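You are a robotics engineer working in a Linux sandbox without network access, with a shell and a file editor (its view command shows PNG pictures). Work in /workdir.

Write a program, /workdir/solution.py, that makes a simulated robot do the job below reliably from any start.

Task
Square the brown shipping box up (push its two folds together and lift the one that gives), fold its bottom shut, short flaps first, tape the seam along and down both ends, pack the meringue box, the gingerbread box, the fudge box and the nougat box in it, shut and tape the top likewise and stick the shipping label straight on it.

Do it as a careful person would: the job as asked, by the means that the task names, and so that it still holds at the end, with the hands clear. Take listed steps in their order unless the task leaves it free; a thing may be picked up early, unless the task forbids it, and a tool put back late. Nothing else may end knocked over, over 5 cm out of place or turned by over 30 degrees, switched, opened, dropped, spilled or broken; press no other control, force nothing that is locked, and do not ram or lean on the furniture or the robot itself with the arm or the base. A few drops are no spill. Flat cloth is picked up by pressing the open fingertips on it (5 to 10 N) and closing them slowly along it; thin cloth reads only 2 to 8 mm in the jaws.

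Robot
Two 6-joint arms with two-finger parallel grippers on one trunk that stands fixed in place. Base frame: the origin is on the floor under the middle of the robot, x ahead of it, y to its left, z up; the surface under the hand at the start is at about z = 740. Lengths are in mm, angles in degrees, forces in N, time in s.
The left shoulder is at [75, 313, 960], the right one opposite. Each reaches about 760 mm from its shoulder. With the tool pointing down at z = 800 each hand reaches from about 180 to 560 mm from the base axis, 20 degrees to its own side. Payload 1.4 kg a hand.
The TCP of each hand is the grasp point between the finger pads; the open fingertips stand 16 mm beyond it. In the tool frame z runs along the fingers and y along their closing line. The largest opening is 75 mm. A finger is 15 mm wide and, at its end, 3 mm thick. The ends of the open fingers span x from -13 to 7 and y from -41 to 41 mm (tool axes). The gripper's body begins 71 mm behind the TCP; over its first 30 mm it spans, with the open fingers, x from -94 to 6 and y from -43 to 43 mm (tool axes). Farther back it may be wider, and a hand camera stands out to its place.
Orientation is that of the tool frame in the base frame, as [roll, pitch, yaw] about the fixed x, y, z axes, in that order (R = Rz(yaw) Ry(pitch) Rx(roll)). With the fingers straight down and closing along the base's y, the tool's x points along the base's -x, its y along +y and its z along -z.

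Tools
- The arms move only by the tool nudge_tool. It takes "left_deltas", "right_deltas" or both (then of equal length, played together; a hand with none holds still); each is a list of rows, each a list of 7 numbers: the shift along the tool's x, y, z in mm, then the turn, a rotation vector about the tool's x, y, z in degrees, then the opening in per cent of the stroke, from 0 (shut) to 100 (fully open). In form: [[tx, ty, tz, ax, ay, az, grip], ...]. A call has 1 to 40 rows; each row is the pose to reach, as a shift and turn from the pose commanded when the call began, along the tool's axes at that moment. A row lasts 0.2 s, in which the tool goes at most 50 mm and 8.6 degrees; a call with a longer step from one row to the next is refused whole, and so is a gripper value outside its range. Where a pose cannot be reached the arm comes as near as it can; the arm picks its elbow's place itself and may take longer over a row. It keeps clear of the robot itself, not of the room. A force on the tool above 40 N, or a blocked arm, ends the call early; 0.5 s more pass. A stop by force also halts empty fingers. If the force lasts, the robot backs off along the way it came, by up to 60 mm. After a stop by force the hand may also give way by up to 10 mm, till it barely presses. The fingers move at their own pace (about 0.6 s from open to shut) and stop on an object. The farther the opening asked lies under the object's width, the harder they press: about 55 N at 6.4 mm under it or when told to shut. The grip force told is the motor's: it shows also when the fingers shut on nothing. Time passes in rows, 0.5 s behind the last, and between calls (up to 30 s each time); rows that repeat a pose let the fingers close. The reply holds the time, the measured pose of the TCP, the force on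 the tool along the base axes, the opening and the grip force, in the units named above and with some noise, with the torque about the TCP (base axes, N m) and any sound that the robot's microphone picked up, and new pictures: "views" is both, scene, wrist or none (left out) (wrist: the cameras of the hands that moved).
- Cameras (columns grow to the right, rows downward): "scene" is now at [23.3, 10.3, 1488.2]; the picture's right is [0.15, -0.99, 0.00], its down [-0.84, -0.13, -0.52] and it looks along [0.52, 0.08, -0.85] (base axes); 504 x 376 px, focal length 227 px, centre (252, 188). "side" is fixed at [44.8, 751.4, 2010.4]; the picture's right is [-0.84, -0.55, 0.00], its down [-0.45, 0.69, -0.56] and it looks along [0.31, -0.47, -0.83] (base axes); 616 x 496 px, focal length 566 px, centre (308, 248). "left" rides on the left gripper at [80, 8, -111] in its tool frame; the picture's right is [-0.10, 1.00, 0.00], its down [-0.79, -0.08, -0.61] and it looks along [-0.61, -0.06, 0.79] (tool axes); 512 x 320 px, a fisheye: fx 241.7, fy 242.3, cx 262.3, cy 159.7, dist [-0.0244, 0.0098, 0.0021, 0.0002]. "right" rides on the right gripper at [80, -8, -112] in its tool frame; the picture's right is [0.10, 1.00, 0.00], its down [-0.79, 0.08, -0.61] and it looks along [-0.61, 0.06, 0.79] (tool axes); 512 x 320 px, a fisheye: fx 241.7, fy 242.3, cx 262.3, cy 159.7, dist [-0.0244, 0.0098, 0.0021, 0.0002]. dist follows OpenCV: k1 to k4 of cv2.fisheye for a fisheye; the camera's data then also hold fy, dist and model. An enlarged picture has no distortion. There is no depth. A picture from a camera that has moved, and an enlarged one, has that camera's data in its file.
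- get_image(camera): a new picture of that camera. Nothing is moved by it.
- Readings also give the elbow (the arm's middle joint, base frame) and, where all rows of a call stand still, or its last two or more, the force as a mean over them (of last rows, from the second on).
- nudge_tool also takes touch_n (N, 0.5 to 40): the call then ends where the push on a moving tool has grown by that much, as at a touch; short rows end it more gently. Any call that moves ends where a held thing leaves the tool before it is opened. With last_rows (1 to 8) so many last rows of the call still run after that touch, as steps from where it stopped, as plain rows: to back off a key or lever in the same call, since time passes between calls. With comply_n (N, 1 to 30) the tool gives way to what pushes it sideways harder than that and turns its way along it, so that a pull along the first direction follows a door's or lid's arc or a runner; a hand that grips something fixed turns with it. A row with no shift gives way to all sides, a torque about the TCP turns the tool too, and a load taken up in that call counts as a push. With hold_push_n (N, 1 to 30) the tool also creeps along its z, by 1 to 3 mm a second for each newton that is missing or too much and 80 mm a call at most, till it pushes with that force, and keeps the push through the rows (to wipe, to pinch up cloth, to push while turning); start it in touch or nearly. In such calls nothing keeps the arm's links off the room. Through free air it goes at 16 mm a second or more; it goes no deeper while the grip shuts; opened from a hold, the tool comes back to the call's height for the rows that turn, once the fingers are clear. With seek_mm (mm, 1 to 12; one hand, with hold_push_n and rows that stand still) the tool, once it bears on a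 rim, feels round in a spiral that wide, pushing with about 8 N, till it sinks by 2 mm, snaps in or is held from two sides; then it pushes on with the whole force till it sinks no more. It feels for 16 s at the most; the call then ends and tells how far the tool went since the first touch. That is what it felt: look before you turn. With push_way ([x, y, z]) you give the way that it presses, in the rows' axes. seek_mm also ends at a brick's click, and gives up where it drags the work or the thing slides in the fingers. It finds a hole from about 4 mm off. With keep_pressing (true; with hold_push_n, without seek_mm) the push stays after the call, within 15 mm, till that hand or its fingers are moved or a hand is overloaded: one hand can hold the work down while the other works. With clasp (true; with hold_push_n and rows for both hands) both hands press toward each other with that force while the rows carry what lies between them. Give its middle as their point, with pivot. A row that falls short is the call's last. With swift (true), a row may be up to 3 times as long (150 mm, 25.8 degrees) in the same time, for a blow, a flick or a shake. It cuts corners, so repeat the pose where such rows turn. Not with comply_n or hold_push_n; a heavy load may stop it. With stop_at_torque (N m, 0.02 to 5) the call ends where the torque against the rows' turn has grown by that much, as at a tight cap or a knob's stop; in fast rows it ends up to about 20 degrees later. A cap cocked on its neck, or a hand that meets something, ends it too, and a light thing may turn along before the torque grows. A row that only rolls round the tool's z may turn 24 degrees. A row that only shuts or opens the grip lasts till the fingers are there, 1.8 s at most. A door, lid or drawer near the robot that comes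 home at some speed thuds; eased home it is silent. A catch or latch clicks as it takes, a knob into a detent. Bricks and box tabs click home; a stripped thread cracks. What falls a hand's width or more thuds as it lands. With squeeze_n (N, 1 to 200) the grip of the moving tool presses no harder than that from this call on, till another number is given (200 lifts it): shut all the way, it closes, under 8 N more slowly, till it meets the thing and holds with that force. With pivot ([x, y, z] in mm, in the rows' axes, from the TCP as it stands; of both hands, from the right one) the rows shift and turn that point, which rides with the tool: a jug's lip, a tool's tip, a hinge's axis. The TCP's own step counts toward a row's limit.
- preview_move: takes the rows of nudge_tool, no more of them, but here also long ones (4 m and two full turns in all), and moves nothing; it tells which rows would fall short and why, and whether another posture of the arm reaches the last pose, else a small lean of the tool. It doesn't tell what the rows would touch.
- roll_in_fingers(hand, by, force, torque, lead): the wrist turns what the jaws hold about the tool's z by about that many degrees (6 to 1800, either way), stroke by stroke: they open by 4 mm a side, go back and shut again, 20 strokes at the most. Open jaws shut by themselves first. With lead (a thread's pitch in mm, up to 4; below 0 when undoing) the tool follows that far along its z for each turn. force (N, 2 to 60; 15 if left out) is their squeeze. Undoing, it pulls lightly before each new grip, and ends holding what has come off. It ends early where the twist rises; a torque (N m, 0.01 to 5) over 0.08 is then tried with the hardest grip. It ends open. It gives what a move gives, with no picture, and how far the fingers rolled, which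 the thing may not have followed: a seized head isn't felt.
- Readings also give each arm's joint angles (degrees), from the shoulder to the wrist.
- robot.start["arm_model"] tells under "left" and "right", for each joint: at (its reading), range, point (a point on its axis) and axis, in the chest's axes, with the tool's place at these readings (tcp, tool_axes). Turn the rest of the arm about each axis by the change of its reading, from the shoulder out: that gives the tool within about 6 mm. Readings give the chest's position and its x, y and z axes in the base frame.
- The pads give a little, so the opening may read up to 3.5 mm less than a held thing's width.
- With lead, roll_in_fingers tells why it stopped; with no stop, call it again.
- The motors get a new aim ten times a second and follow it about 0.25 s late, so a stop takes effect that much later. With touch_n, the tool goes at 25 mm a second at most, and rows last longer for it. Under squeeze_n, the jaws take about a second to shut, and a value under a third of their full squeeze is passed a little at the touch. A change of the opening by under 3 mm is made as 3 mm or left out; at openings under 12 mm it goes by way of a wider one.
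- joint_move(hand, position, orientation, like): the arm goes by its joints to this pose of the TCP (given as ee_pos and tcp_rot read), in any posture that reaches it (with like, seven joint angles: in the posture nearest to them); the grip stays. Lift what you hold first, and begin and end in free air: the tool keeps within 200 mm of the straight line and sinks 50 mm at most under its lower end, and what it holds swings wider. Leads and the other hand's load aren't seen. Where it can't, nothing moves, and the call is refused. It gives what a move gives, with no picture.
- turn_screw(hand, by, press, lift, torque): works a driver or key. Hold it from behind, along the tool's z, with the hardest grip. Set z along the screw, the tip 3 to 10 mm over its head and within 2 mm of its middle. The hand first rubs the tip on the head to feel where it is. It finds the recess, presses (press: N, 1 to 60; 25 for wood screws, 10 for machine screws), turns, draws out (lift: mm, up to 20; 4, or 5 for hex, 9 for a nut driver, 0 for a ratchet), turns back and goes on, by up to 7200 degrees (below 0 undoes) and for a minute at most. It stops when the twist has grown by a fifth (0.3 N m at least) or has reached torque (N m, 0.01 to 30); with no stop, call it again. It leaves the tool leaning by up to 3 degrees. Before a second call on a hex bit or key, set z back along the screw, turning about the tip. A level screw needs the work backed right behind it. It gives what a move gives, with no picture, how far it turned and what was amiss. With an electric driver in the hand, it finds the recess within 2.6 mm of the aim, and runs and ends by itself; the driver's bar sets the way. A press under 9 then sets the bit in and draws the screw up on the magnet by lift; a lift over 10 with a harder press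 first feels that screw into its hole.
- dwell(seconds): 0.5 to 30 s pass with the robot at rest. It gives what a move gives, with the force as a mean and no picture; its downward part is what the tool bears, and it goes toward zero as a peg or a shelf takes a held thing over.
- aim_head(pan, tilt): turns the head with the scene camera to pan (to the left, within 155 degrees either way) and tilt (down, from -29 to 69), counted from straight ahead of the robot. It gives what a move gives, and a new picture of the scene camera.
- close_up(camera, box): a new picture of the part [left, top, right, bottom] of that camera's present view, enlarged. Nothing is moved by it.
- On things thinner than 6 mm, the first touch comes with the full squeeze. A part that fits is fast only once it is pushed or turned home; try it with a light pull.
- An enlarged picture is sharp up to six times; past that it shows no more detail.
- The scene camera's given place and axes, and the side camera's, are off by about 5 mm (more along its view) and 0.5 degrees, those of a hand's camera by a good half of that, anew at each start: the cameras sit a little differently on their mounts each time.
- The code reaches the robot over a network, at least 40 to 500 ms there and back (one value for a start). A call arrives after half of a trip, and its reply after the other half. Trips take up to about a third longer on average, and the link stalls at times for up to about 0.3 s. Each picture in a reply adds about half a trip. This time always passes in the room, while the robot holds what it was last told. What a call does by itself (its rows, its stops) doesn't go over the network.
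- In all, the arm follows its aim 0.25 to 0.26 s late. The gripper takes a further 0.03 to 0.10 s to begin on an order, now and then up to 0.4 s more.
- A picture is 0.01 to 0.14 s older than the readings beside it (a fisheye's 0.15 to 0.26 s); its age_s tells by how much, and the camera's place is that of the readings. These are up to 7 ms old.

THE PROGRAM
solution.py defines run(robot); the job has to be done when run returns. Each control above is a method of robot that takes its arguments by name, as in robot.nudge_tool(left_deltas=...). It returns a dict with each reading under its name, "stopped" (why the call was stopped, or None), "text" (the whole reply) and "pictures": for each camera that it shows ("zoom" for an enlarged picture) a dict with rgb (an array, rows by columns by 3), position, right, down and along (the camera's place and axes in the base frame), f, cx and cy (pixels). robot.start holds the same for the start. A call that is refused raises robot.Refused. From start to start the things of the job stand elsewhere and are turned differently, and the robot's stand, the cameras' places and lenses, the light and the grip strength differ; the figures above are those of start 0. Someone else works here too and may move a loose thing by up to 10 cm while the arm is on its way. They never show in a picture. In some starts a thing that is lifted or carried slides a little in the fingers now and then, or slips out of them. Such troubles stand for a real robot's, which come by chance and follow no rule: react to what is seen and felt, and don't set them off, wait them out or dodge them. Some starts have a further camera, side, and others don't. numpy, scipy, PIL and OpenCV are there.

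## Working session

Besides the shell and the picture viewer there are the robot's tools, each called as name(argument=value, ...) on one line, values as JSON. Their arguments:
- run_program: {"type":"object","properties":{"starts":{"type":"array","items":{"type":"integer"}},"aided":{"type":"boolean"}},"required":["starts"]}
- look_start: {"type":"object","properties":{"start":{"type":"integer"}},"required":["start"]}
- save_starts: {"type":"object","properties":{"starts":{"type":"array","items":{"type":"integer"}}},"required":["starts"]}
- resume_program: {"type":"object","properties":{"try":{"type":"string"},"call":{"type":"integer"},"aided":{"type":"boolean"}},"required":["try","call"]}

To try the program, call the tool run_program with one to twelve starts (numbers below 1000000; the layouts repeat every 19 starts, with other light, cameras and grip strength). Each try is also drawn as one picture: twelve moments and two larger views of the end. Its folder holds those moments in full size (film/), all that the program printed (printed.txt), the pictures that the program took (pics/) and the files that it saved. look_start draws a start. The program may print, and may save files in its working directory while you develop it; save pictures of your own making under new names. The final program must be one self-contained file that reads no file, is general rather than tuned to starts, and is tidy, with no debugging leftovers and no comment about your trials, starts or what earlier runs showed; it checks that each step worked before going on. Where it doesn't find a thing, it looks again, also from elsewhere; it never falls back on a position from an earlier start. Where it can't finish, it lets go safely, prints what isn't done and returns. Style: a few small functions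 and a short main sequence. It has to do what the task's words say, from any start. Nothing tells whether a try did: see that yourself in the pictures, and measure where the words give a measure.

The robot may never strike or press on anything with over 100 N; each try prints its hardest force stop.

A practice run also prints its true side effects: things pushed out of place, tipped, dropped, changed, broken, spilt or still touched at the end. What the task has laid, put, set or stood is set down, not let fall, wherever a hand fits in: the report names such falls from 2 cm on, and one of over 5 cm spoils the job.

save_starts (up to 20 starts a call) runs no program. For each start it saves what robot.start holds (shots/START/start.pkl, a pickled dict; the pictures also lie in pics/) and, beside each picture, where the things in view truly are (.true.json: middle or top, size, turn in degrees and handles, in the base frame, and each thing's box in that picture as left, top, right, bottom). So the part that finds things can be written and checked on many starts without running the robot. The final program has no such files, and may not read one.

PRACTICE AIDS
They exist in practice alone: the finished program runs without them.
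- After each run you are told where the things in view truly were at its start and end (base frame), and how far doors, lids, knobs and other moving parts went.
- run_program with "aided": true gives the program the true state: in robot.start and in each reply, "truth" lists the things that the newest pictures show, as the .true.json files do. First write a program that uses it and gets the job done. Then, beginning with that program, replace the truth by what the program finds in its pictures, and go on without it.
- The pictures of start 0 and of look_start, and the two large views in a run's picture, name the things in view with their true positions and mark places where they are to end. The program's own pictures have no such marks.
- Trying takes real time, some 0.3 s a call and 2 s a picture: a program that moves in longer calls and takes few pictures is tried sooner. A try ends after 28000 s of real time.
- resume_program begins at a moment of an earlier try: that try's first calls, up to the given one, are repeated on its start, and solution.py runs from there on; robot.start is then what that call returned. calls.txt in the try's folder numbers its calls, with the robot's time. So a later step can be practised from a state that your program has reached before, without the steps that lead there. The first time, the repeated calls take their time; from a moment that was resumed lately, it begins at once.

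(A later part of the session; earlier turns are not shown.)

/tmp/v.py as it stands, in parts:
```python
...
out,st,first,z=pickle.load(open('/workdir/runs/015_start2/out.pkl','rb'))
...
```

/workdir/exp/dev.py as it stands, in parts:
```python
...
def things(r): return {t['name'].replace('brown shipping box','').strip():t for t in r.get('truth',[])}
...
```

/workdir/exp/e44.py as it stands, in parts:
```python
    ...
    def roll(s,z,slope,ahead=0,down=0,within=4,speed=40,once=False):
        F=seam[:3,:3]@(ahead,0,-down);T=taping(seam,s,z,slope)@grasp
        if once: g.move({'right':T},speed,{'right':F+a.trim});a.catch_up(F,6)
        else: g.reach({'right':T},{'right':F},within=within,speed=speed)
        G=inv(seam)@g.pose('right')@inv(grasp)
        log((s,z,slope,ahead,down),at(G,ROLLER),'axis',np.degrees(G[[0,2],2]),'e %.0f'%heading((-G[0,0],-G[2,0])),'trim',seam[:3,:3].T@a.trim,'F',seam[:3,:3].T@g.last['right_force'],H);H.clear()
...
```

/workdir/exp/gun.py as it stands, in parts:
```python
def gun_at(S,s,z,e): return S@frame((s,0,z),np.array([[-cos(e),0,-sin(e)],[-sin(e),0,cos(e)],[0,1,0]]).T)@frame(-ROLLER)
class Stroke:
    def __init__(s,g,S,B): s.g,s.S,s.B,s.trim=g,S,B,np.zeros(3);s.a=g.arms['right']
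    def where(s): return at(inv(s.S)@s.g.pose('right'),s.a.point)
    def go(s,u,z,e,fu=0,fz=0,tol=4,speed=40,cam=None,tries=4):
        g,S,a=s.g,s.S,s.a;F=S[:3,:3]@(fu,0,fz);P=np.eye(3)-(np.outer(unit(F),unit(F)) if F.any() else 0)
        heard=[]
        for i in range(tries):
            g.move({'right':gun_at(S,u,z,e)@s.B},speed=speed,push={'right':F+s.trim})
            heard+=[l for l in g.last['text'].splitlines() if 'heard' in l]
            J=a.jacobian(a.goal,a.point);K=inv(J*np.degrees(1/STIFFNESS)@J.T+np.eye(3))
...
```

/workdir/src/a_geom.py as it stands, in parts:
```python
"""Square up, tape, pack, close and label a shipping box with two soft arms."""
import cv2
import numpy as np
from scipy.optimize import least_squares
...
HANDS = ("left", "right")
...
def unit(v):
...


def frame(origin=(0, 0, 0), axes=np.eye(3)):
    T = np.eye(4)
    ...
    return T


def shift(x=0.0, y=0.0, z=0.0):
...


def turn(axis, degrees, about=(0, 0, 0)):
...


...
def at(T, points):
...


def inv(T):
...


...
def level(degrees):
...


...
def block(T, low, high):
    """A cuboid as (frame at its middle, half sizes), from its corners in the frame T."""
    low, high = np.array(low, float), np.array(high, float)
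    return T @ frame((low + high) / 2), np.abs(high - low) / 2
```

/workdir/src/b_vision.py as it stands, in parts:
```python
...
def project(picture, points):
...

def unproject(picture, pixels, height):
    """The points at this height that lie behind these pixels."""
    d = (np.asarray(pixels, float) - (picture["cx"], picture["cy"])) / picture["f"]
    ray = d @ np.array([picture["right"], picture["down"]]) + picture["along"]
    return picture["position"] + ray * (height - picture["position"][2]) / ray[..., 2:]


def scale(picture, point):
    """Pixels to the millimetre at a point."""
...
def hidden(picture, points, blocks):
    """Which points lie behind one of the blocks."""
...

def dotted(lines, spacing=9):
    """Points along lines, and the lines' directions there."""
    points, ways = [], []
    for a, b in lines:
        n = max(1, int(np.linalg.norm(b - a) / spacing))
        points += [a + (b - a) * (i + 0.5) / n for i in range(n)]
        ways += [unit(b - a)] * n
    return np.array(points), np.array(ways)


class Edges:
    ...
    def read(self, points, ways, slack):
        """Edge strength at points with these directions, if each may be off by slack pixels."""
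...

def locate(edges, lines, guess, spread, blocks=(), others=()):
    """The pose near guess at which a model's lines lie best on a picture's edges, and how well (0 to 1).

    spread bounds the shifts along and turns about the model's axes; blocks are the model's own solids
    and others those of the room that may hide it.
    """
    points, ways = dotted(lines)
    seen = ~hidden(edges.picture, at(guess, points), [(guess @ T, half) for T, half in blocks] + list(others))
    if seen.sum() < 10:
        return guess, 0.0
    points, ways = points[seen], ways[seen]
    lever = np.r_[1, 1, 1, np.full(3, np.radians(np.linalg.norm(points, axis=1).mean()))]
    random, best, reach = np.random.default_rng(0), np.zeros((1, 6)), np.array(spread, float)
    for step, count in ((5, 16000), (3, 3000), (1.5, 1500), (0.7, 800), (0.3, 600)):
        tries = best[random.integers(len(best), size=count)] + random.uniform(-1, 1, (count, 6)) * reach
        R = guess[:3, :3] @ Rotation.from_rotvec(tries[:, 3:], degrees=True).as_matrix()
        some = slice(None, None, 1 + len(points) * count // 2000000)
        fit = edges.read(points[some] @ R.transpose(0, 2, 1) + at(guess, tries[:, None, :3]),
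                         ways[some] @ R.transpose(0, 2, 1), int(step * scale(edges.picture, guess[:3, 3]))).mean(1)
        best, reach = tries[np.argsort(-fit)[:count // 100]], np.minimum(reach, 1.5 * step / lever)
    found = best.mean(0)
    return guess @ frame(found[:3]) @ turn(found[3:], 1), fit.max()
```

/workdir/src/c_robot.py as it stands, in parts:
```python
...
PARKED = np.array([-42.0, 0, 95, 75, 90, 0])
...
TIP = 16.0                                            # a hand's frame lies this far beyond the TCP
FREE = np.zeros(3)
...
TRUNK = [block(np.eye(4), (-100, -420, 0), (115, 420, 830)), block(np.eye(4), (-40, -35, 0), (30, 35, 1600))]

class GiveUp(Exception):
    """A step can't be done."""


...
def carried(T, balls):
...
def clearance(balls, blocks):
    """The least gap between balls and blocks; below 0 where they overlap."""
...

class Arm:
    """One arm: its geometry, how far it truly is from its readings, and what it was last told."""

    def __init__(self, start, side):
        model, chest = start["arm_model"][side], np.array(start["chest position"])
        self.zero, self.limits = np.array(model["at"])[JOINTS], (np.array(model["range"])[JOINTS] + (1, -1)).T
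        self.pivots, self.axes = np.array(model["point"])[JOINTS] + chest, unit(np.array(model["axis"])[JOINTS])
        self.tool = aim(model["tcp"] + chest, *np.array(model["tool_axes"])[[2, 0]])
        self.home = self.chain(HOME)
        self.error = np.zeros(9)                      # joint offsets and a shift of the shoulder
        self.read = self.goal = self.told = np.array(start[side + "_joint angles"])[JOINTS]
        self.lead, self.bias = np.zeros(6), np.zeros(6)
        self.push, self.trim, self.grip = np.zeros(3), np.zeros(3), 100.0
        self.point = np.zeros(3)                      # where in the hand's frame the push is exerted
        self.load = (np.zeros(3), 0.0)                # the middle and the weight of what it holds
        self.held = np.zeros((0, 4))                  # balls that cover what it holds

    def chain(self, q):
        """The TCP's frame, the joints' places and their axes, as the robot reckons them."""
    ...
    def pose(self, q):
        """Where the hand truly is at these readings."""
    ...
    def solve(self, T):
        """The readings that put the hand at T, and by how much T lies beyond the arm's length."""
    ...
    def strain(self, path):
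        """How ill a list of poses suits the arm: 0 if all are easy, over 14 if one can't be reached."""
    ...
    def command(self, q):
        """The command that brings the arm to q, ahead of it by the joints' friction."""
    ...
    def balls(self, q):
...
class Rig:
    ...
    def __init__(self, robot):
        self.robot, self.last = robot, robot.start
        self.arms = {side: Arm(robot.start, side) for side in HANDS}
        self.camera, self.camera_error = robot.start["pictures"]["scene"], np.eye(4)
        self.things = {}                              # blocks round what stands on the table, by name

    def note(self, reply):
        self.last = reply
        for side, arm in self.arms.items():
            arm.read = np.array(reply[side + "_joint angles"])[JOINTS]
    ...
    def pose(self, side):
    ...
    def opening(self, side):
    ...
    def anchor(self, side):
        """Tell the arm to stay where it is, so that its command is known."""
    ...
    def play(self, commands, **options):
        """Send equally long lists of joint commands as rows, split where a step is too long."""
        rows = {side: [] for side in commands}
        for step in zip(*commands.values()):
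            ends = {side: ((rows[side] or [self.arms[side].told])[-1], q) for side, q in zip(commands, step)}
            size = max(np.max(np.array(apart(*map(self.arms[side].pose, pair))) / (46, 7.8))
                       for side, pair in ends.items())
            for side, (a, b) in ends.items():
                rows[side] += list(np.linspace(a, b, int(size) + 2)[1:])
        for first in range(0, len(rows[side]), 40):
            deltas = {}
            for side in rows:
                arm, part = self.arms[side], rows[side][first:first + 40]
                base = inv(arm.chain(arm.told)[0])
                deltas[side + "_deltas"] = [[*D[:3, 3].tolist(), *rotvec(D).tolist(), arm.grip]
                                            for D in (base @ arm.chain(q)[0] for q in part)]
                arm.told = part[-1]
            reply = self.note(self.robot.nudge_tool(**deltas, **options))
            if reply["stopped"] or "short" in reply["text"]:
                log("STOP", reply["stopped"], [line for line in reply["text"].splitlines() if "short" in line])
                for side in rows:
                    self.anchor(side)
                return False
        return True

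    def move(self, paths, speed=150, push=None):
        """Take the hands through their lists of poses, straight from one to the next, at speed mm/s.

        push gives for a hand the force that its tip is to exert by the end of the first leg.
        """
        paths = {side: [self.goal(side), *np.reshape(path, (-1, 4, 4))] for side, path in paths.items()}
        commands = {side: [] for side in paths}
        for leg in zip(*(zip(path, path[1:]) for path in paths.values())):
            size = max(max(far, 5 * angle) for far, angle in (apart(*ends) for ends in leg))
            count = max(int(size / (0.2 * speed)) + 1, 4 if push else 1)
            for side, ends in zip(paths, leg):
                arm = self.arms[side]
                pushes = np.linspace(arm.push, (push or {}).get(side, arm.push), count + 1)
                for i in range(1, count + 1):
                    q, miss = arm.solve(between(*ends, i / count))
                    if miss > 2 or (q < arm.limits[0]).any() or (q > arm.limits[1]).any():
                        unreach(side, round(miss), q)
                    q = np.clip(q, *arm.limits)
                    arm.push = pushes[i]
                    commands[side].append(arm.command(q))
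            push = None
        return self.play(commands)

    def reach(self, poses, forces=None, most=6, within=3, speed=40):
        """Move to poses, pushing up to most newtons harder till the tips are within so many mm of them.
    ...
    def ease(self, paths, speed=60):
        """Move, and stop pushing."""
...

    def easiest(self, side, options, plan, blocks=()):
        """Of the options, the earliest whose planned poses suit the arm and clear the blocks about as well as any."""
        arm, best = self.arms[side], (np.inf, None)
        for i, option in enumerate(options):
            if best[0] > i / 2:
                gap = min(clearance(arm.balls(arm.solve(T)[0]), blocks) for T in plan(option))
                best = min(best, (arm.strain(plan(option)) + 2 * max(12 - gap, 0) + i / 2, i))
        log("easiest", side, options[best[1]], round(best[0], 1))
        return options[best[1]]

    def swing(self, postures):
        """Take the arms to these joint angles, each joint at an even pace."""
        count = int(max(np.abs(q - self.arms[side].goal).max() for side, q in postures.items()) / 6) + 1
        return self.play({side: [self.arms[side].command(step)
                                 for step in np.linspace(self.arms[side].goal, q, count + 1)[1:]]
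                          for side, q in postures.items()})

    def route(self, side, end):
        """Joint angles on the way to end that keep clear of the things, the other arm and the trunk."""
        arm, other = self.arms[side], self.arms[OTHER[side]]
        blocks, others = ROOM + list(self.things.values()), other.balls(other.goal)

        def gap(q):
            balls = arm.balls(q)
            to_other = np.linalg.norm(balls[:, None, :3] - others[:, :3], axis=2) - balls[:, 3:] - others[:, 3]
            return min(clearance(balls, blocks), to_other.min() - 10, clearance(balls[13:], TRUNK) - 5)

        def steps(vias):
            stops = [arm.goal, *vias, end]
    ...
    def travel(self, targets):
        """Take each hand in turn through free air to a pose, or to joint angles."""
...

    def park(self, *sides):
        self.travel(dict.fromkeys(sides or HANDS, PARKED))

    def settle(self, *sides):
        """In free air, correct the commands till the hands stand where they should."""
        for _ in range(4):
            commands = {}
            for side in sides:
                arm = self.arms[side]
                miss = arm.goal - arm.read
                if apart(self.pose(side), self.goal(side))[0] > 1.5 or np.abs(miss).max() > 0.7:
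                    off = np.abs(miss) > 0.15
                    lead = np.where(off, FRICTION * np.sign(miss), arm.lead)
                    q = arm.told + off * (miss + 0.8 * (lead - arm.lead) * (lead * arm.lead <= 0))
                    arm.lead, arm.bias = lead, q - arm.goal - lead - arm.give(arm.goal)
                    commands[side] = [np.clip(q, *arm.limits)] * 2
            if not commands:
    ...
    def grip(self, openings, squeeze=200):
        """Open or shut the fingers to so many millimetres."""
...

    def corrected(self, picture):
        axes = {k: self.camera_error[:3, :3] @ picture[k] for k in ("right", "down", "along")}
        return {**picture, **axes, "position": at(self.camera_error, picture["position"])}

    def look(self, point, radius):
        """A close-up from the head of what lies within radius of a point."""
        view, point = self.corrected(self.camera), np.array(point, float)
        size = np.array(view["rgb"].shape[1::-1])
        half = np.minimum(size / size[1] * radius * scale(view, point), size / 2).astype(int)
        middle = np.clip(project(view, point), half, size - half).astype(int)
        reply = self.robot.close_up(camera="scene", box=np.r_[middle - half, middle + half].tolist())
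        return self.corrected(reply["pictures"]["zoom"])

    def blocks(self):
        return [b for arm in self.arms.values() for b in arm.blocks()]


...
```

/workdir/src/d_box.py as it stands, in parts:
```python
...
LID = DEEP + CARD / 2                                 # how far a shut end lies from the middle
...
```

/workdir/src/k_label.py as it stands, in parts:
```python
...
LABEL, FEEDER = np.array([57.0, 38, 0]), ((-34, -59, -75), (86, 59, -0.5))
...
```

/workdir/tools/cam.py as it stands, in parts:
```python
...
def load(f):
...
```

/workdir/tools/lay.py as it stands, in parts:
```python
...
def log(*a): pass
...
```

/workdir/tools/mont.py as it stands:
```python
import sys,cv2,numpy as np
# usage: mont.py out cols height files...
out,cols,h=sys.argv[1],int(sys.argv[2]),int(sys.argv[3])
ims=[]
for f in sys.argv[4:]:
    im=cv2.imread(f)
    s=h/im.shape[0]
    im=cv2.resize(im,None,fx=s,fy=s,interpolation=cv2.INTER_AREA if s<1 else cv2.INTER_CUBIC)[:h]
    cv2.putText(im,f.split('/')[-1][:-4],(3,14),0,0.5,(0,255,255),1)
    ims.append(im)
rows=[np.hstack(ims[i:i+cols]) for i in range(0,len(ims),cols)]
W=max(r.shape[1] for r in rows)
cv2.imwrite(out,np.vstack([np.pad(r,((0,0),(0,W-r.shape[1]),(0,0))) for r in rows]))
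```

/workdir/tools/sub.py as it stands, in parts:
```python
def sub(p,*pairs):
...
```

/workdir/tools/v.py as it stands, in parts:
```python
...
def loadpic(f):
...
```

```bash
cd /workdir && cp -r src src_0 && cat > /tmp/ed.py <<'E'
exec(open('tools/sub.py').read())
sub('src/a_geom.py','import cv2\n','from collections import namedtuple\n\nimport cv2\n',
'''    return T @ frame((low + high) / 2), np.abs(high - low) / 2
''','''    return T @ frame((low + high) / 2), np.abs(high - low) / 2


def placed(T, blocks):
    return [(T @ B, half) for B, half in blocks]
''')
sub('src/b_vision.py','''def unproject(picture, pixels, height):
    """The points at this height that lie behind these pixels."""
    d = (np.asarray(pixels, float) - (picture["cx"], picture["cy"])) / picture["f"]
    ray = d @ np.array([picture["right"], picture["down"]]) + picture["along"]
    return picture["position"] + ray * (height - picture["position"][2]) / ray[..., 2:]
''','''def moved(T, picture):
    """The picture with its camera's place and axes carried along by T."""
    axes = {k: T[:3, :3] @ picture[k] for k in ("right", "down", "along")}
    return {**picture, **axes, "position": at(T, picture["position"])}


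def tints(picture, grid):
    """The logarithms of red/green, blue/green and brightness at a grid of points; NaN outside the picture."""
    light = np.log(picture["rgb"] + np.float32(8))
    tint = np.dstack([light[..., 0] - light[..., 1], light[..., 2] - light[..., 1], light.mean(2)])
    return cv2.remap(tint, project(picture, grid).astype(np.float32), None, cv2.INTER_LINEAR, borderValue=[np.nan] * 3)
''','''def dotted(''','''def outline(corners):
    return list(zip(corners, np.roll(corners, 1, 0)))


def dotted(''',
'''[(guess @ T, half) for T, half in blocks] + list(others))''','''placed(guess, blocks) + list(others))''',
'''def locate(edges,''','''def shown(edges, lines, blocks, slack=2):
    """How well these lines show (0 to 1), as far as the blocks don't hide them."""
    points, ways = dotted(lines, 4)
    seen = ~hidden(edges.picture, points, blocks)
    return edges.read(points, ways, int(slack * scale(edges.picture, points[0])))[seen].sum() / (seen.sum() + 5)


def locate(edges,''')
sub('src/c_robot.py','''class GiveUp(Exception):
    """A step can't be done."""
''','''class Miss(Exception):
    """A step didn't work."""


def check(condition, trouble):
    if not condition:
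        raise Miss(trouble)
''','''        self.point = np.zeros(3)                      # where in the hand's frame the push is exerted
        self.load = (np.zeros(3), 0.0)                # the middle and the weight of what it holds
        self.held = np.zeros((0, 4))                  # balls that cover what it holds
''','''        self.camera = moved(inv(self.chain(self.read)[0]), start["pictures"][side])
        self.hold()

    def hold(self, name=None, grasp=np.eye(4), balls=(), load=(FREE, 0), point=FREE):
        """Note what the hand holds, and in which grasp.

        In the thing's frame, balls cover it, load is its middle and weight, and point where it pushes.
        """
        self.thing, self.grasp, self.held = name, grasp, carried(inv(grasp), np.reshape(balls, (-1, 4)))
        self.load, self.point = (at(inv(grasp), load[0]), load[1]), at(inv(grasp), point)
''','''        self.things = {}                              # blocks round what stands on the table, by name

    def note(self, reply):
        self.last = reply
''','''        self.places, self.things = {}, {}             # by name, a thing's frame and the blocks round it
        self.sounds = ""

    def remember(self, name, T, blocks):
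        self.places[name], self.things[name] = T, placed(T, blocks)
        return T

    def around(self, *but):
        """The blocks round the things on the table."""
        return [b for name, blocks in self.things.items() if name not in but for b in blocks]

    def note(self, reply):
        self.last = reply
        self.sounds += "".join(line for line in reply["text"].splitlines() if "heard" in line)
''','''                for side in rows:
                    self.anchor(side)
                return False
        return True
''','''                for side in rows:
                    self.anchor(side)
                return check(not reply["stopped"], reply["stopped"])
''','''        return self.play(commands)

    def reach''','''        self.play(commands)

    def reach''','''        return self.play({side: [self.arms[side].command(step)
                                 for step in np.linspace(self.arms[side].goal, q, count + 1)[1:]]
                          for side, q in postures.items()})
''','''        steps = {side: np.linspace(self.arms[side].goal, q, count + 1)[1:] for side, q in postures.items()}
        self.play({side: [self.arms[side].command(q) for q in steps[side]] for side in steps})
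''','ROOM + list(self.things.values())','ROOM + self.around()',
'''    def easiest(self, side, options, plan, blocks=()):
        """Of the options, the earliest whose planned poses suit the arm and clear the blocks about as well as any."""
        arm, best = self.arms[side], (np.inf, None)
        for i, option in enumerate(options):
            if best[0] > i / 2:
                gap = min(clearance(arm.balls(arm.solve(T)[0]), blocks) for T in plan(option))
                best = min(best, (arm.strain(plan(option)) + 2 * max(12 - gap, 0) + i / 2, i))
        log("easiest", side, options[best[1]], round(best[0], 1))
        return options[best[1]]
''','''    def trouble(self, side, poses, blocks):
        """How ill these poses suit the arm, and how much too near to the blocks they take it."""
        arm = self.arms[side]
        gap = min(clearance(arm.balls(arm.solve(T)[0]), blocks) for T in poses)
        return arm.strain(poses) + max(12 - gap, 0)
''','''class Arm:''','''def easiest(options, trouble):
    """The earliest of the options that gives about as little trouble as any."""
    best = (np.inf, None)
    for i, option in enumerate(options):
        if best[0] > 8 * i / len(options):
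            best = min(best, (trouble(option) + 8 * i / len(options), i))
    log("easiest", options[best[1]], round(best[0], 1))
    return options[best[1]]


class Arm:''',
'''    def park(self, *sides):
        self.travel(dict.fromkeys(sides or HANDS, PARKED))
''','''    def park(self, *sides):
        self.travel({side: PARKED for side in sides or HANDS if np.abs(self.arms[side].goal - PARKED).max() > 1})

    def withdraw(self):
        """Stop pushing, let go of all that isn't carried, lift the hands clear and park them."""
        for side, arm in self.arms.items():
            if np.abs(arm.goal - PARKED).max() > 1:
                self.anchor(side)
                if self.opening(side) < 8 and arm.thing != LABEL:
                    arm.hold()
                if not arm.thing:
                    self.grip({side: min(self.opening(side) + 12, 75)})
                T = self.pose(side)
                self.ease({side: [shift(z=z) @ T @ shift(z=-z / 3 * (T[2, 2] > -0.7)) for z in (20, 130)]})
                self.park(side)
''','''    def corrected(self, picture):
        axes = {k: self.camera_error[:3, :3] @ picture[k] for k in ("right", "down", "along")}
        return {**picture, **axes, "position": at(self.camera_error, picture["position"])}

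    def look(self, point, radius):
        """A close-up from the head of what lies within radius of a point."""
        view, point = self.corrected(self.camera), np.array(point, float)
        size = np.array(view["rgb"].shape[1::-1])
        half = np.minimum(size / size[1] * radius * scale(view, point), size / 2).astype(int)
        middle = np.clip(project(view, point), half, size - half).astype(int)
        reply = self.robot.close_up(camera="scene", box=np.r_[middle - half, middle + half].tolist())
        return self.corrected(reply["pictures"]["zoom"])

    def blocks(self):
        return [b for arm in self.arms.values() for b in arm.blocks()]
''','''    def look(self, point, radius, side=None):
        """A close-up of what lies within radius of a point, from the head or from the hand on one side."""
        point, error, view = np.array(point, float), self.camera_error, moved(self.camera_error, self.camera)
        if side:
            arm, tcp = self.arms[side], self.pose(side) @ shift(z=-TIP)
            error, view = tcp @ inv(arm.chain(arm.read)[0]), moved(tcp, arm.camera)
        size, pixel = np.array(view["rgb"].shape[1::-1]), project(view, point)
        half = np.minimum(size / size[1] * radius * scale(view, point), size / 2).astype(int)
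        if side:
            off = (pixel - size / 2) / view["f"]
            pixel = size / 2 + view["f"] * unit(off) * np.arctan(np.linalg.norm(off))
        middle = np.clip(pixel, half, size - half).astype(int)
        reply = self.robot.close_up(camera=side or "scene", box=np.r_[middle - half, middle + half].tolist())
        return moved(error, reply["pictures"]["zoom"])

    def blocks(self):
        """The parts of the robot that may hide something from the head."""
        return TRUNK[:1] + [b for arm in self.arms.values() for b in arm.blocks()]
''')
E
python3 /tmp/ed.py; cat tools/sub.py; cat > /tmp/p6.py <<'E'
exec(open('/workdir/tools/lay.py').read())
np.set_printoptions(precision=2)
G,A,k=pickle.load(open('runs/081_start1/taped.pkl','rb'));seat=k['seat']
fs=sorted(glob.glob('runs/081_start1/pics/*_zoom.png'),key=lambda f:int(os.path.basename(f).split('_')[0]))
p=moved(G['camera_error'],loadpic(fs[-4]));seam=seat@shift(z=LID)@turn(Z,90)
lane=np.array([(s,0,0) for s in range(-100,101,10)]+[(114,0,-z) for z in range(10,100,10)],float)
t=tints(p,at(seam,lane[:,None]+np.outer((-45,-35,-12,12,35,45),Y)))
print(np.c_[lane[:,[0,2]],t[:,2:4].mean(1)-t[:,[0,1,4,5]].mean(1)])
V,S,p,z=pickle.load(open('runs/017_start1/out.pkl','rb'));p=z[2]
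g=np.stack(np.meshgrid(np.arange(300,620,4.),np.arange(-600,0,4.),740),-1)[:,:,0];m=np.nanmedian(tints(p,g),(0,1))
print('tape',np.median(tints(p,np.array([[np.array((507,-200,793))+46*level(a) for a in range(0,360,10)]]))[0],0)-m)
print('hub',np.median(tints(p,np.array([[np.array((507,-200,793))+20*level(a) for a in range(0,360,10)]]))[0],0)-m)
E
python3 /tmp/p6.py
```

```text
def sub(p,*pairs):
    p='/workdir/'+p;s=open(p).read()
    for a,b in zip(pairs[::2],pairs[1::2]):
        assert a in s,(p,a)
        s=s.replace(a,b)
    open(p,'w').write(s)
[[-100.      0.      0.18   -0.39   -0.2 ]
 [ -90.      0.      0.17   -0.37   -0.21]
 [ -80.      0.      0.19   -0.36   -0.2 ]
 [ -70.      0.      0.17   -0.37   -0.2 ]
 [ -60.      0.      0.17   -0.36   -0.22]
 [ -50.      0.      0.18   -0.35   -0.2 ]
 [ -40.      0.      0.18   -0.34   -0.2 ]
 [ -30.      0.      0.18   -0.37   -0.23]
 [ -20.      0.      0.17   -0.37   -0.2 ]
 [ -10.      0.      0.18   -0.34   -0.19]
 [   0.      0.      0.17   -0.36   -0.22]
 [  10.      0.      0.18   -0.36   -0.22]
 [  20.      0.      0.17   -0.35   -0.2 ]
 [  30.      0.      0.18   -0.33   -0.21]
 [  40.      0.      0.16   -0.33   -0.21]
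 [  50.      0.      0.16   -0.31   -0.17]
 [  60.      0.     -0.01    0.      0.  ]
 [  70.      0.      0.      0.     -0.  ]
 [  80.      0.     -0.01    0.     -0.  ]
 [  90.      0.     -0.     -0.     -0.  ]
 [ 100.      0.      0.01    0.01    0.01]
 [ 114.    -10.      0.09   -0.07    0.06]
 [ 114.    -20.      0.08   -0.08    0.07]
 [ 114.    -30.      0.07   -0.08    0.11]
 [ 114.    -40.      0.08   -0.08    0.11]
 [ 114.    -50.      0.08   -0.06    0.08]
 [ 114.    -60.      0.08   -0.07    0.09]
 [ 114.    -70.      0.08   -0.07    0.07]
 [ 114.    -80.      0.07   -0.06    0.1 ]
 [ 114.    -90.       nan     nan     nan]]
tape [ 0.22 -0.45 -0.41]
hub [ 0.72  0.1  -0.54]
```

```bash
cd /workdir && cut -c1-200 runs/042_start1/log.txt | sed 's/| in.*| tips/tips/' | head -50; cut -c1-200 runs/046_start1/log.txt | head -12
```

```text
hop 30.0 [-71.5  30.1   2.8]
lifted | bbf=-7 bw=155 lbf=-6 lw=25 rw=25 tips [388.1 133.5 827.4] [ 244.4 -496.4 1002.2]
z110 0.3 0.1 | bbf=-7 bw=154 lbf=-6 lw=26 rw=26 tips [389.  133.1 828.8] [ 244.4 -496.3 1002.6]
z120 0.6 0.1 | bbf=-8 bw=152 lbf=-7 lw=28 rw=28 tips [389.  133.8 836.9] [ 244.2 -496.6 1002.6]
z130 1.1 0.1 | bbf=-9 bw=149 lbf=-8 lw=31 rw=31 tips [389.  133.8 846.6] [ 243.9 -496.3 1002.2]
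z140 1.4 0.0 | bbf=-10 bw=146 lbf=-10 lw=34 rw=34 tips [389.7 134.3 855.8] [ 243.9 -496.3 1002.2]
z150 1.7 0.1 | bbf=-11 bw=143 lbf=-11 lw=37 rw=37 tips [390.2 134.1 866.5] [ 243.9 -496.3 1002.2]
z160 0.0 39.9 | bw=173 lw=7 rw=7 tips [395.6 132.4 881.7] [ 243.5 -495.9 1002.6]
after |  tips [254.5 475.  996.4] [ 243.5 -495.9 1002.6]
flat [475.9 103.9 740. ] 0.40522888
easiest left 85 0.3
easiest right 85 0.1
down | bw=173 lw=7 rw=7 tips [458.3 305.  738. ] [460.9 -78.7 748.1]
squeeze | bw=173 lw=7 rw=7 tips [458.4 298.3 738.7] [460.6 -57.7 755.3]
th12 | bw=169 lw=11 rw=11 tips [457.4 293.5 739.5] [453.8 -61.2 766. ]
th25 | bw=157 lw=23 rw=23 tips [454.7 282.3 741. ] [454.3 -63.1 798.2]
th40 | bw=142 lw=38 rw=38 tips [454.6 261.8 743.8] [453.7 -65.7 832.4]
th55 | bw=127 lw=53 rw=53 tips [457.1 233.6 744.4] [457.2 -66.8 861.2]
th70 | bw=112 lw=68 rw=68 tips [457.1 197.4 743.3] [459.8 -66.8 883.4]
th85 | bw=97 lw=83 rw=83 tips [457.4 156.6 742.3] [461.3 -66.6 895.2]
th100 | bw=73 lw=107 rw=107 tips [456.5 145.2 746.7] [458.  -23.4 893.9]
th115 | bw=60 lw=120 rw=120 tips [457.2 145.7 745.6] [457.5   9.8 878.5]
top | bw=60 lw=120 rw=120 tips [457.  145.  746.6] [458.8   8.3 877.3]
leftoff | bw=60 lw=120 rw=120 tips [463.8 257.8 872.4] [458.1   8.  874.3]
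th125 | bw=54 lw=126 rw=126 tips [460.1 258.8 873. ] [458.6  21.3 864.7]
th140 | bw=45 lw=135 rw=135 tips [460.2 259.5 873. ] [454.1  36.6 838.4]
th152 | bw=45 lw=135 rw=135 tips [460.3 259.8 873.4] [465.6  57.8 843.2]
held | bw=45 lw=135 rw=135 tips [460.7 259.8 875.1] [472.6  65.1 852. ]
back | bw=51 lw=129 rw=129 tips [460.8 259.9 875.8] [459.6  -0.7 883.1]
free | bw=87 lw=93 rw=93 tips [460.8 259.9 875.8] [462.  -97.8 930.1]
end |  tips [252.8 470.7 999.9] [ 251.8 -501.8 1002.7]
[463.1  19.3 823.9] 0.53788185
clasp | bw=87 lw=93 rw=93 | in None None | box [474.0, 20.0, 742.0] 0 | tips [429.  131.1 823.8] [429.6 -92.2 829.4]
lift | bw=87 lw=93 rw=93 | in [438.0, 15.0, 900.0] -84.0 | box [438.0, 17.0, 807.0] 29 | tips [429.3 126.1 896.1] [454.8 -96.1 899.5]
lift2 | bw=87 lw=93 rw=93 | in [454.0, 8.0, 949.0] -79.0 | box [398.0, -2.0, 876.0] 66 | tips [428.9 118.4 933. ] [478.7 -99.  943.6]
UNREACH 1 right 9 [  8.8  68.8  13.7  92.7  43.5 -19. ]
UNREACH 2 right 18 [  8.8  69.2  13.7  94.5  43.5 -20.3]
UNREACH 3 right 28 [  8.8  69.6  13.7  96.2  43.7 -21.6]
turned | bw=90 lw=90 rw=90 | in [483.0, 1.0, 960.0] -62.0 | box [423.0, -37.0, 900.0] 78 | tips [421.6  97.1 939.5] [512.7 -98.7 916. ]
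down | bw=85 lw=95 rw=95 | in [478.0, -5.0, 916.0] -73.0 | box [400.0, -30.0, 871.0] 90 | tips [433.1 104.9 900.4] [ 520.3 -102.7  899.1]
UNREACH 20 right 23 [  4.7  68.4  13.7  92.8  42.  -27.5]
free | bw=86 lw=94 rw=94 | in [479.0, -2.0, 916.0] -71.0 | box [402.0, -28.0, 871.0] 90 | tips [ 412.3  160.1 1034.6] [ 542.8 -162.4 1012.1]
end |  | in [479.0, -2.0, 916.0] -71.0 | box [402.0, -28.0, 871.0] 90 | tips [257.7 472.9 998.6] [ 246.9 -493.3 1006.7]
```

```bash
cd /workdir && ls && wc -l src/* && cat mk.sh l.sh && cat src/a_geom.py src/b_vision.py
```

```text
__pycache__
exp
l.sh
mk.sh
pics
runs
shots
solution.py
src
src_0
start0
tools
view
   93 src/a_geom.py
  117 src/b_vision.py
  476 src/c_robot.py
   32 src/d_box.py
  102 src/e_square.py
   52 src/f_clasp.py
  127 src/g_flaps.py
  103 src/h_gun.py
   83 src/i_tape.py
   63 src/j_pack.py
   74 src/k_label.py
 1322 total
#!/bin/bash
cd /workdir; cat src/[a-y]_*.py exp/dev.py exp/gun.py exp/$1.py > solution.py; python3 -m py_compile solution.py
#!/bin/bash
# l.sh [cols height] : log of last run and montage of its shots
cd /workdir; d=$(ls -d runs/* | tail -1); echo $d; cat $d/log.txt | cut -c1-220; tail -1 $d/calls.txt; rm -f view/a.png
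[ -n "$1" ] && python3 tools/mont.py view/a.png $1 $2 $(ls $d/s/*.png | sed -n "${3:-p}"); date +%H:%M
grep MARK $d/log.txt | while read a n t; do echo "$n -> call $(awk -v t=$t '$2<=t+0.35 && $4=="dwell"{c=$1}END{print c}' $d/calls.txt)"; done
"""Square up, tape, pack, close and label a shipping box with two soft arms."""
from collections import namedtuple

import cv2
import numpy as np
from scipy.optimize import least_squares
from scipy.spatial.transform import Rotation

TABLE = 740.0
HANDS = ("left", "right")
X, Y, Z = np.eye(3)


# ---------------------------------------------------------------- geometry

def unit(v):
    return np.asarray(v, float) / np.linalg.norm(v, axis=-1, keepdims=True)


def frame(origin=(0, 0, 0), axes=np.eye(3)):
    T = np.eye(4)
    T[:3, :3], T[:3, 3] = axes, origin
    return T


def shift(x=0.0, y=0.0, z=0.0):
    return frame((x, y, z))


def turn(axis, degrees, about=(0, 0, 0)):
    R = cv2.Rodrigues(np.radians(np.asarray(axis, float) * degrees))[0]
    return frame(about - R @ about, R)


def aim(origin, z, x):
    """The frame with this z axis and its x axis as near to x as can be."""
    z = unit(z)
    x = unit(x - z * (z @ x))
    return frame(origin, np.c_[x, np.cross(z, x), z])


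def at(T, points):
    return np.asarray(points, float) @ T[:3, :3].T + T[:3, 3]


def inv(T):
    return np.linalg.inv(T)


def rotvec(R):
    return Rotation.from_matrix(R[:3, :3]).as_rotvec(degrees=True)


def apart(A, B):
    """Distance and angle between two frames."""
    return np.linalg.norm(A[:3, 3] - B[:3, 3]), np.linalg.norm(rotvec(inv(A) @ B))


def between(A, B, t):
    T = A @ turn(rotvec(inv(A) @ B), t)
    T[:3, 3] = A[:3, 3] + (B[:3, 3] - A[:3, 3]) * t
    return T


def heading(v):
    return np.degrees(np.arctan2(v[1], v[0]))


def level(degrees):
    return turn(Z, degrees)[:3, 0]


def wrap(degrees, period=360):
    return (degrees + period / 2) % period - period / 2


def sin(degrees):
    return np.sin(np.radians(degrees))


def cos(degrees):
    return np.cos(np.radians(degrees))


def block(T, low, high):
    """A cuboid as (frame at its middle, half sizes), from its corners in the frame T."""
    low, high = np.array(low, float), np.array(high, float)
    return T @ frame((low + high) / 2), np.abs(high - low) / 2


def placed(T, blocks):
    return [(T @ B, half) for B, half in blocks]


# ---------------------------------------------------------------- pictures

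def project(picture, points):
    d = (points - picture["position"]) @ np.array([picture[k] for k in ("right", "down", "along")]).T
    return picture["f"] * d[..., :2] / d[..., 2:] + (picture["cx"], picture["cy"])


def moved(T, picture):
    """The picture with its camera's place and axes carried along by T."""
    axes = {k: T[:3, :3] @ picture[k] for k in ("right", "down", "along")}
    return {**picture, **axes, "position": at(T, picture["position"])}


def tints(picture, grid):
    """The logarithms of red/green, blue/green and brightness at a grid of points; NaN outside the picture."""
    light = np.log(picture["rgb"] + np.float32(8))
    tint = np.dstack([light[..., 0] - light[..., 1], light[..., 2] - light[..., 1], light.mean(2)])
    return cv2.remap(tint, project(picture, grid).astype(np.float32), None, cv2.INTER_LINEAR, borderValue=[np.nan] * 3)


def scale(picture, point):
    """Pixels to the millimetre at a point."""
    return picture["f"] / ((point - picture["position"]) @ picture["along"])


def hidden(picture, points, blocks):
    """Which points lie behind one of the blocks."""
    covered = np.zeros(len(points), bool)
    for T, half in blocks:
        start = at(inv(T), points)
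        way = unit(at(inv(T), picture["position"]) - start) + 1e-9
        ends = np.array([(-half - start) / way, (half - start) / way])
        covered |= ends.max(0).min(1) > np.maximum(ends.min(0).max(1), 0) + 0.3
    return covered


def block_edges(blocks, shortest=10):
    lines = []
    for T, half in blocks:
        for i in np.flatnonzero(2 * half > shortest):
            for signs in ((1, 1), (1, -1), (-1, 1), (-1, -1)):
                lines.append(at(T, [np.insert(signs, i, end) * half for end in (-1, 1)]))
    return lines


def outline(corners):
    return list(zip(corners, np.roll(corners, 1, 0)))


def dotted(lines, spacing=9):
    """Points along lines, and the lines' directions there."""
    points, ways = [], []
    for a, b in lines:
        n = max(1, int(np.linalg.norm(b - a) / spacing))
        points += [a + (b - a) * (i + 0.5) / n for i in range(n)]
        ways += [unit(b - a)] * n
    return np.array(points), np.array(ways)


class Edges:
    """How strongly a picture shows an edge, for each pixel and each of 12 directions."""

    def __init__(self, picture):
        self.picture, self.widened = picture, {}
        light = np.log(cv2.GaussianBlur(picture["rgb"].astype(np.float32), (0, 0), 0.8) + 12)
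        warmth = 2.5 * cv2.GaussianBlur(light[..., 0] - light[..., 2], (0, 0), 0.8)
        down, right = np.gradient(np.dstack([light.mean(2), warmth]), axis=(0, 1))
        self.maps = []
        for angle in np.arange(12) * 15:
            across, along = down * cos(angle) - right * sin(angle), down * sin(angle) + right * cos(angle)
            step = np.maximum(np.abs(across) - np.abs(along), 0).max(2) ** 2
            self.maps.append((step / (step + 0.04 ** 2)).astype(np.float32))

    def read(self, points, ways, slack):
        """Edge strength at points with these directions, if each may be off by slack pixels."""
        if slack not in self.widened:
            square = np.ones((2 * slack + 1,) * 2)
            self.widened[slack] = np.pad([cv2.GaussianBlur(cv2.dilate(m, square), (0, 0), 0.5 + slack / 2)
                                          for m in self.maps], ((0, 0), (1, 1), (1, 1)))
        maps, pixels = self.widened[slack], project(self.picture, points)
        d = project(self.picture, points + ways) - pixels
        direction = np.rint(np.arctan2(d[..., 1], d[..., 0]) * 12 / np.pi).astype(int) % 12
        u, v = (np.clip(pixels[..., i] + 1.5, 0, maps.shape[2 - i] - 1).astype(int) for i in (0, 1))
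        return maps[direction, v, u]


def shown(edges, lines, blocks, slack=2):
    """How well these lines show (0 to 1), as far as the blocks don't hide them."""
    points, ways = dotted(lines, 4)
    seen = ~hidden(edges.picture, points, blocks)
    return edges.read(points, ways, int(slack * scale(edges.picture, points[0])))[seen].sum() / (seen.sum() + 5)


def locate(edges, lines, guess, spread, blocks=(), others=()):
    """The pose near guess at which a model's lines lie best on a picture's edges, and how well (0 to 1).

    spread bounds the shifts along and turns about the model's axes; blocks are the model's own solids
    and others those of the room that may hide it.
    """
    points, ways = dotted(lines)
    seen = ~hidden(edges.picture, at(guess, points), placed(guess, blocks) + list(others))
    if seen.sum() < 10:
        return guess, 0.0
    points, ways = points[seen], ways[seen]
    lever = np.r_[1, 1, 1, np.full(3, np.radians(np.linalg.norm(points, axis=1).mean()))]
    random, best, reach = np.random.default_rng(0), np.zeros((1, 6)), np.array(spread, float)
    for step, count in ((5, 16000), (3, 3000), (1.5, 1500), (0.7, 800), (0.3, 600)):
        tries = best[random.integers(len(best), size=count)] + random.uniform(-1, 1, (count, 6)) * reach
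        R = guess[:3, :3] @ Rotation.from_rotvec(tries[:, 3:], degrees=True).as_matrix()
        some = slice(None, None, 1 + len(points) * count // 2000000)
        fit = edges.read(points[some] @ R.transpose(0, 2, 1) + at(guess, tries[:, None, :3]),
                         ways[some] @ R.transpose(0, 2, 1), int(step * scale(edges.picture, guess[:3, 3]))).mean(1)
        best, reach = tries[np.argsort(-fit)[:count // 100]], np.minimum(reach, 1.5 * step / lever)
    found = best.mean(0)
    return guess @ frame(found[:3]) @ turn(found[3:], 1), fit.max()
```

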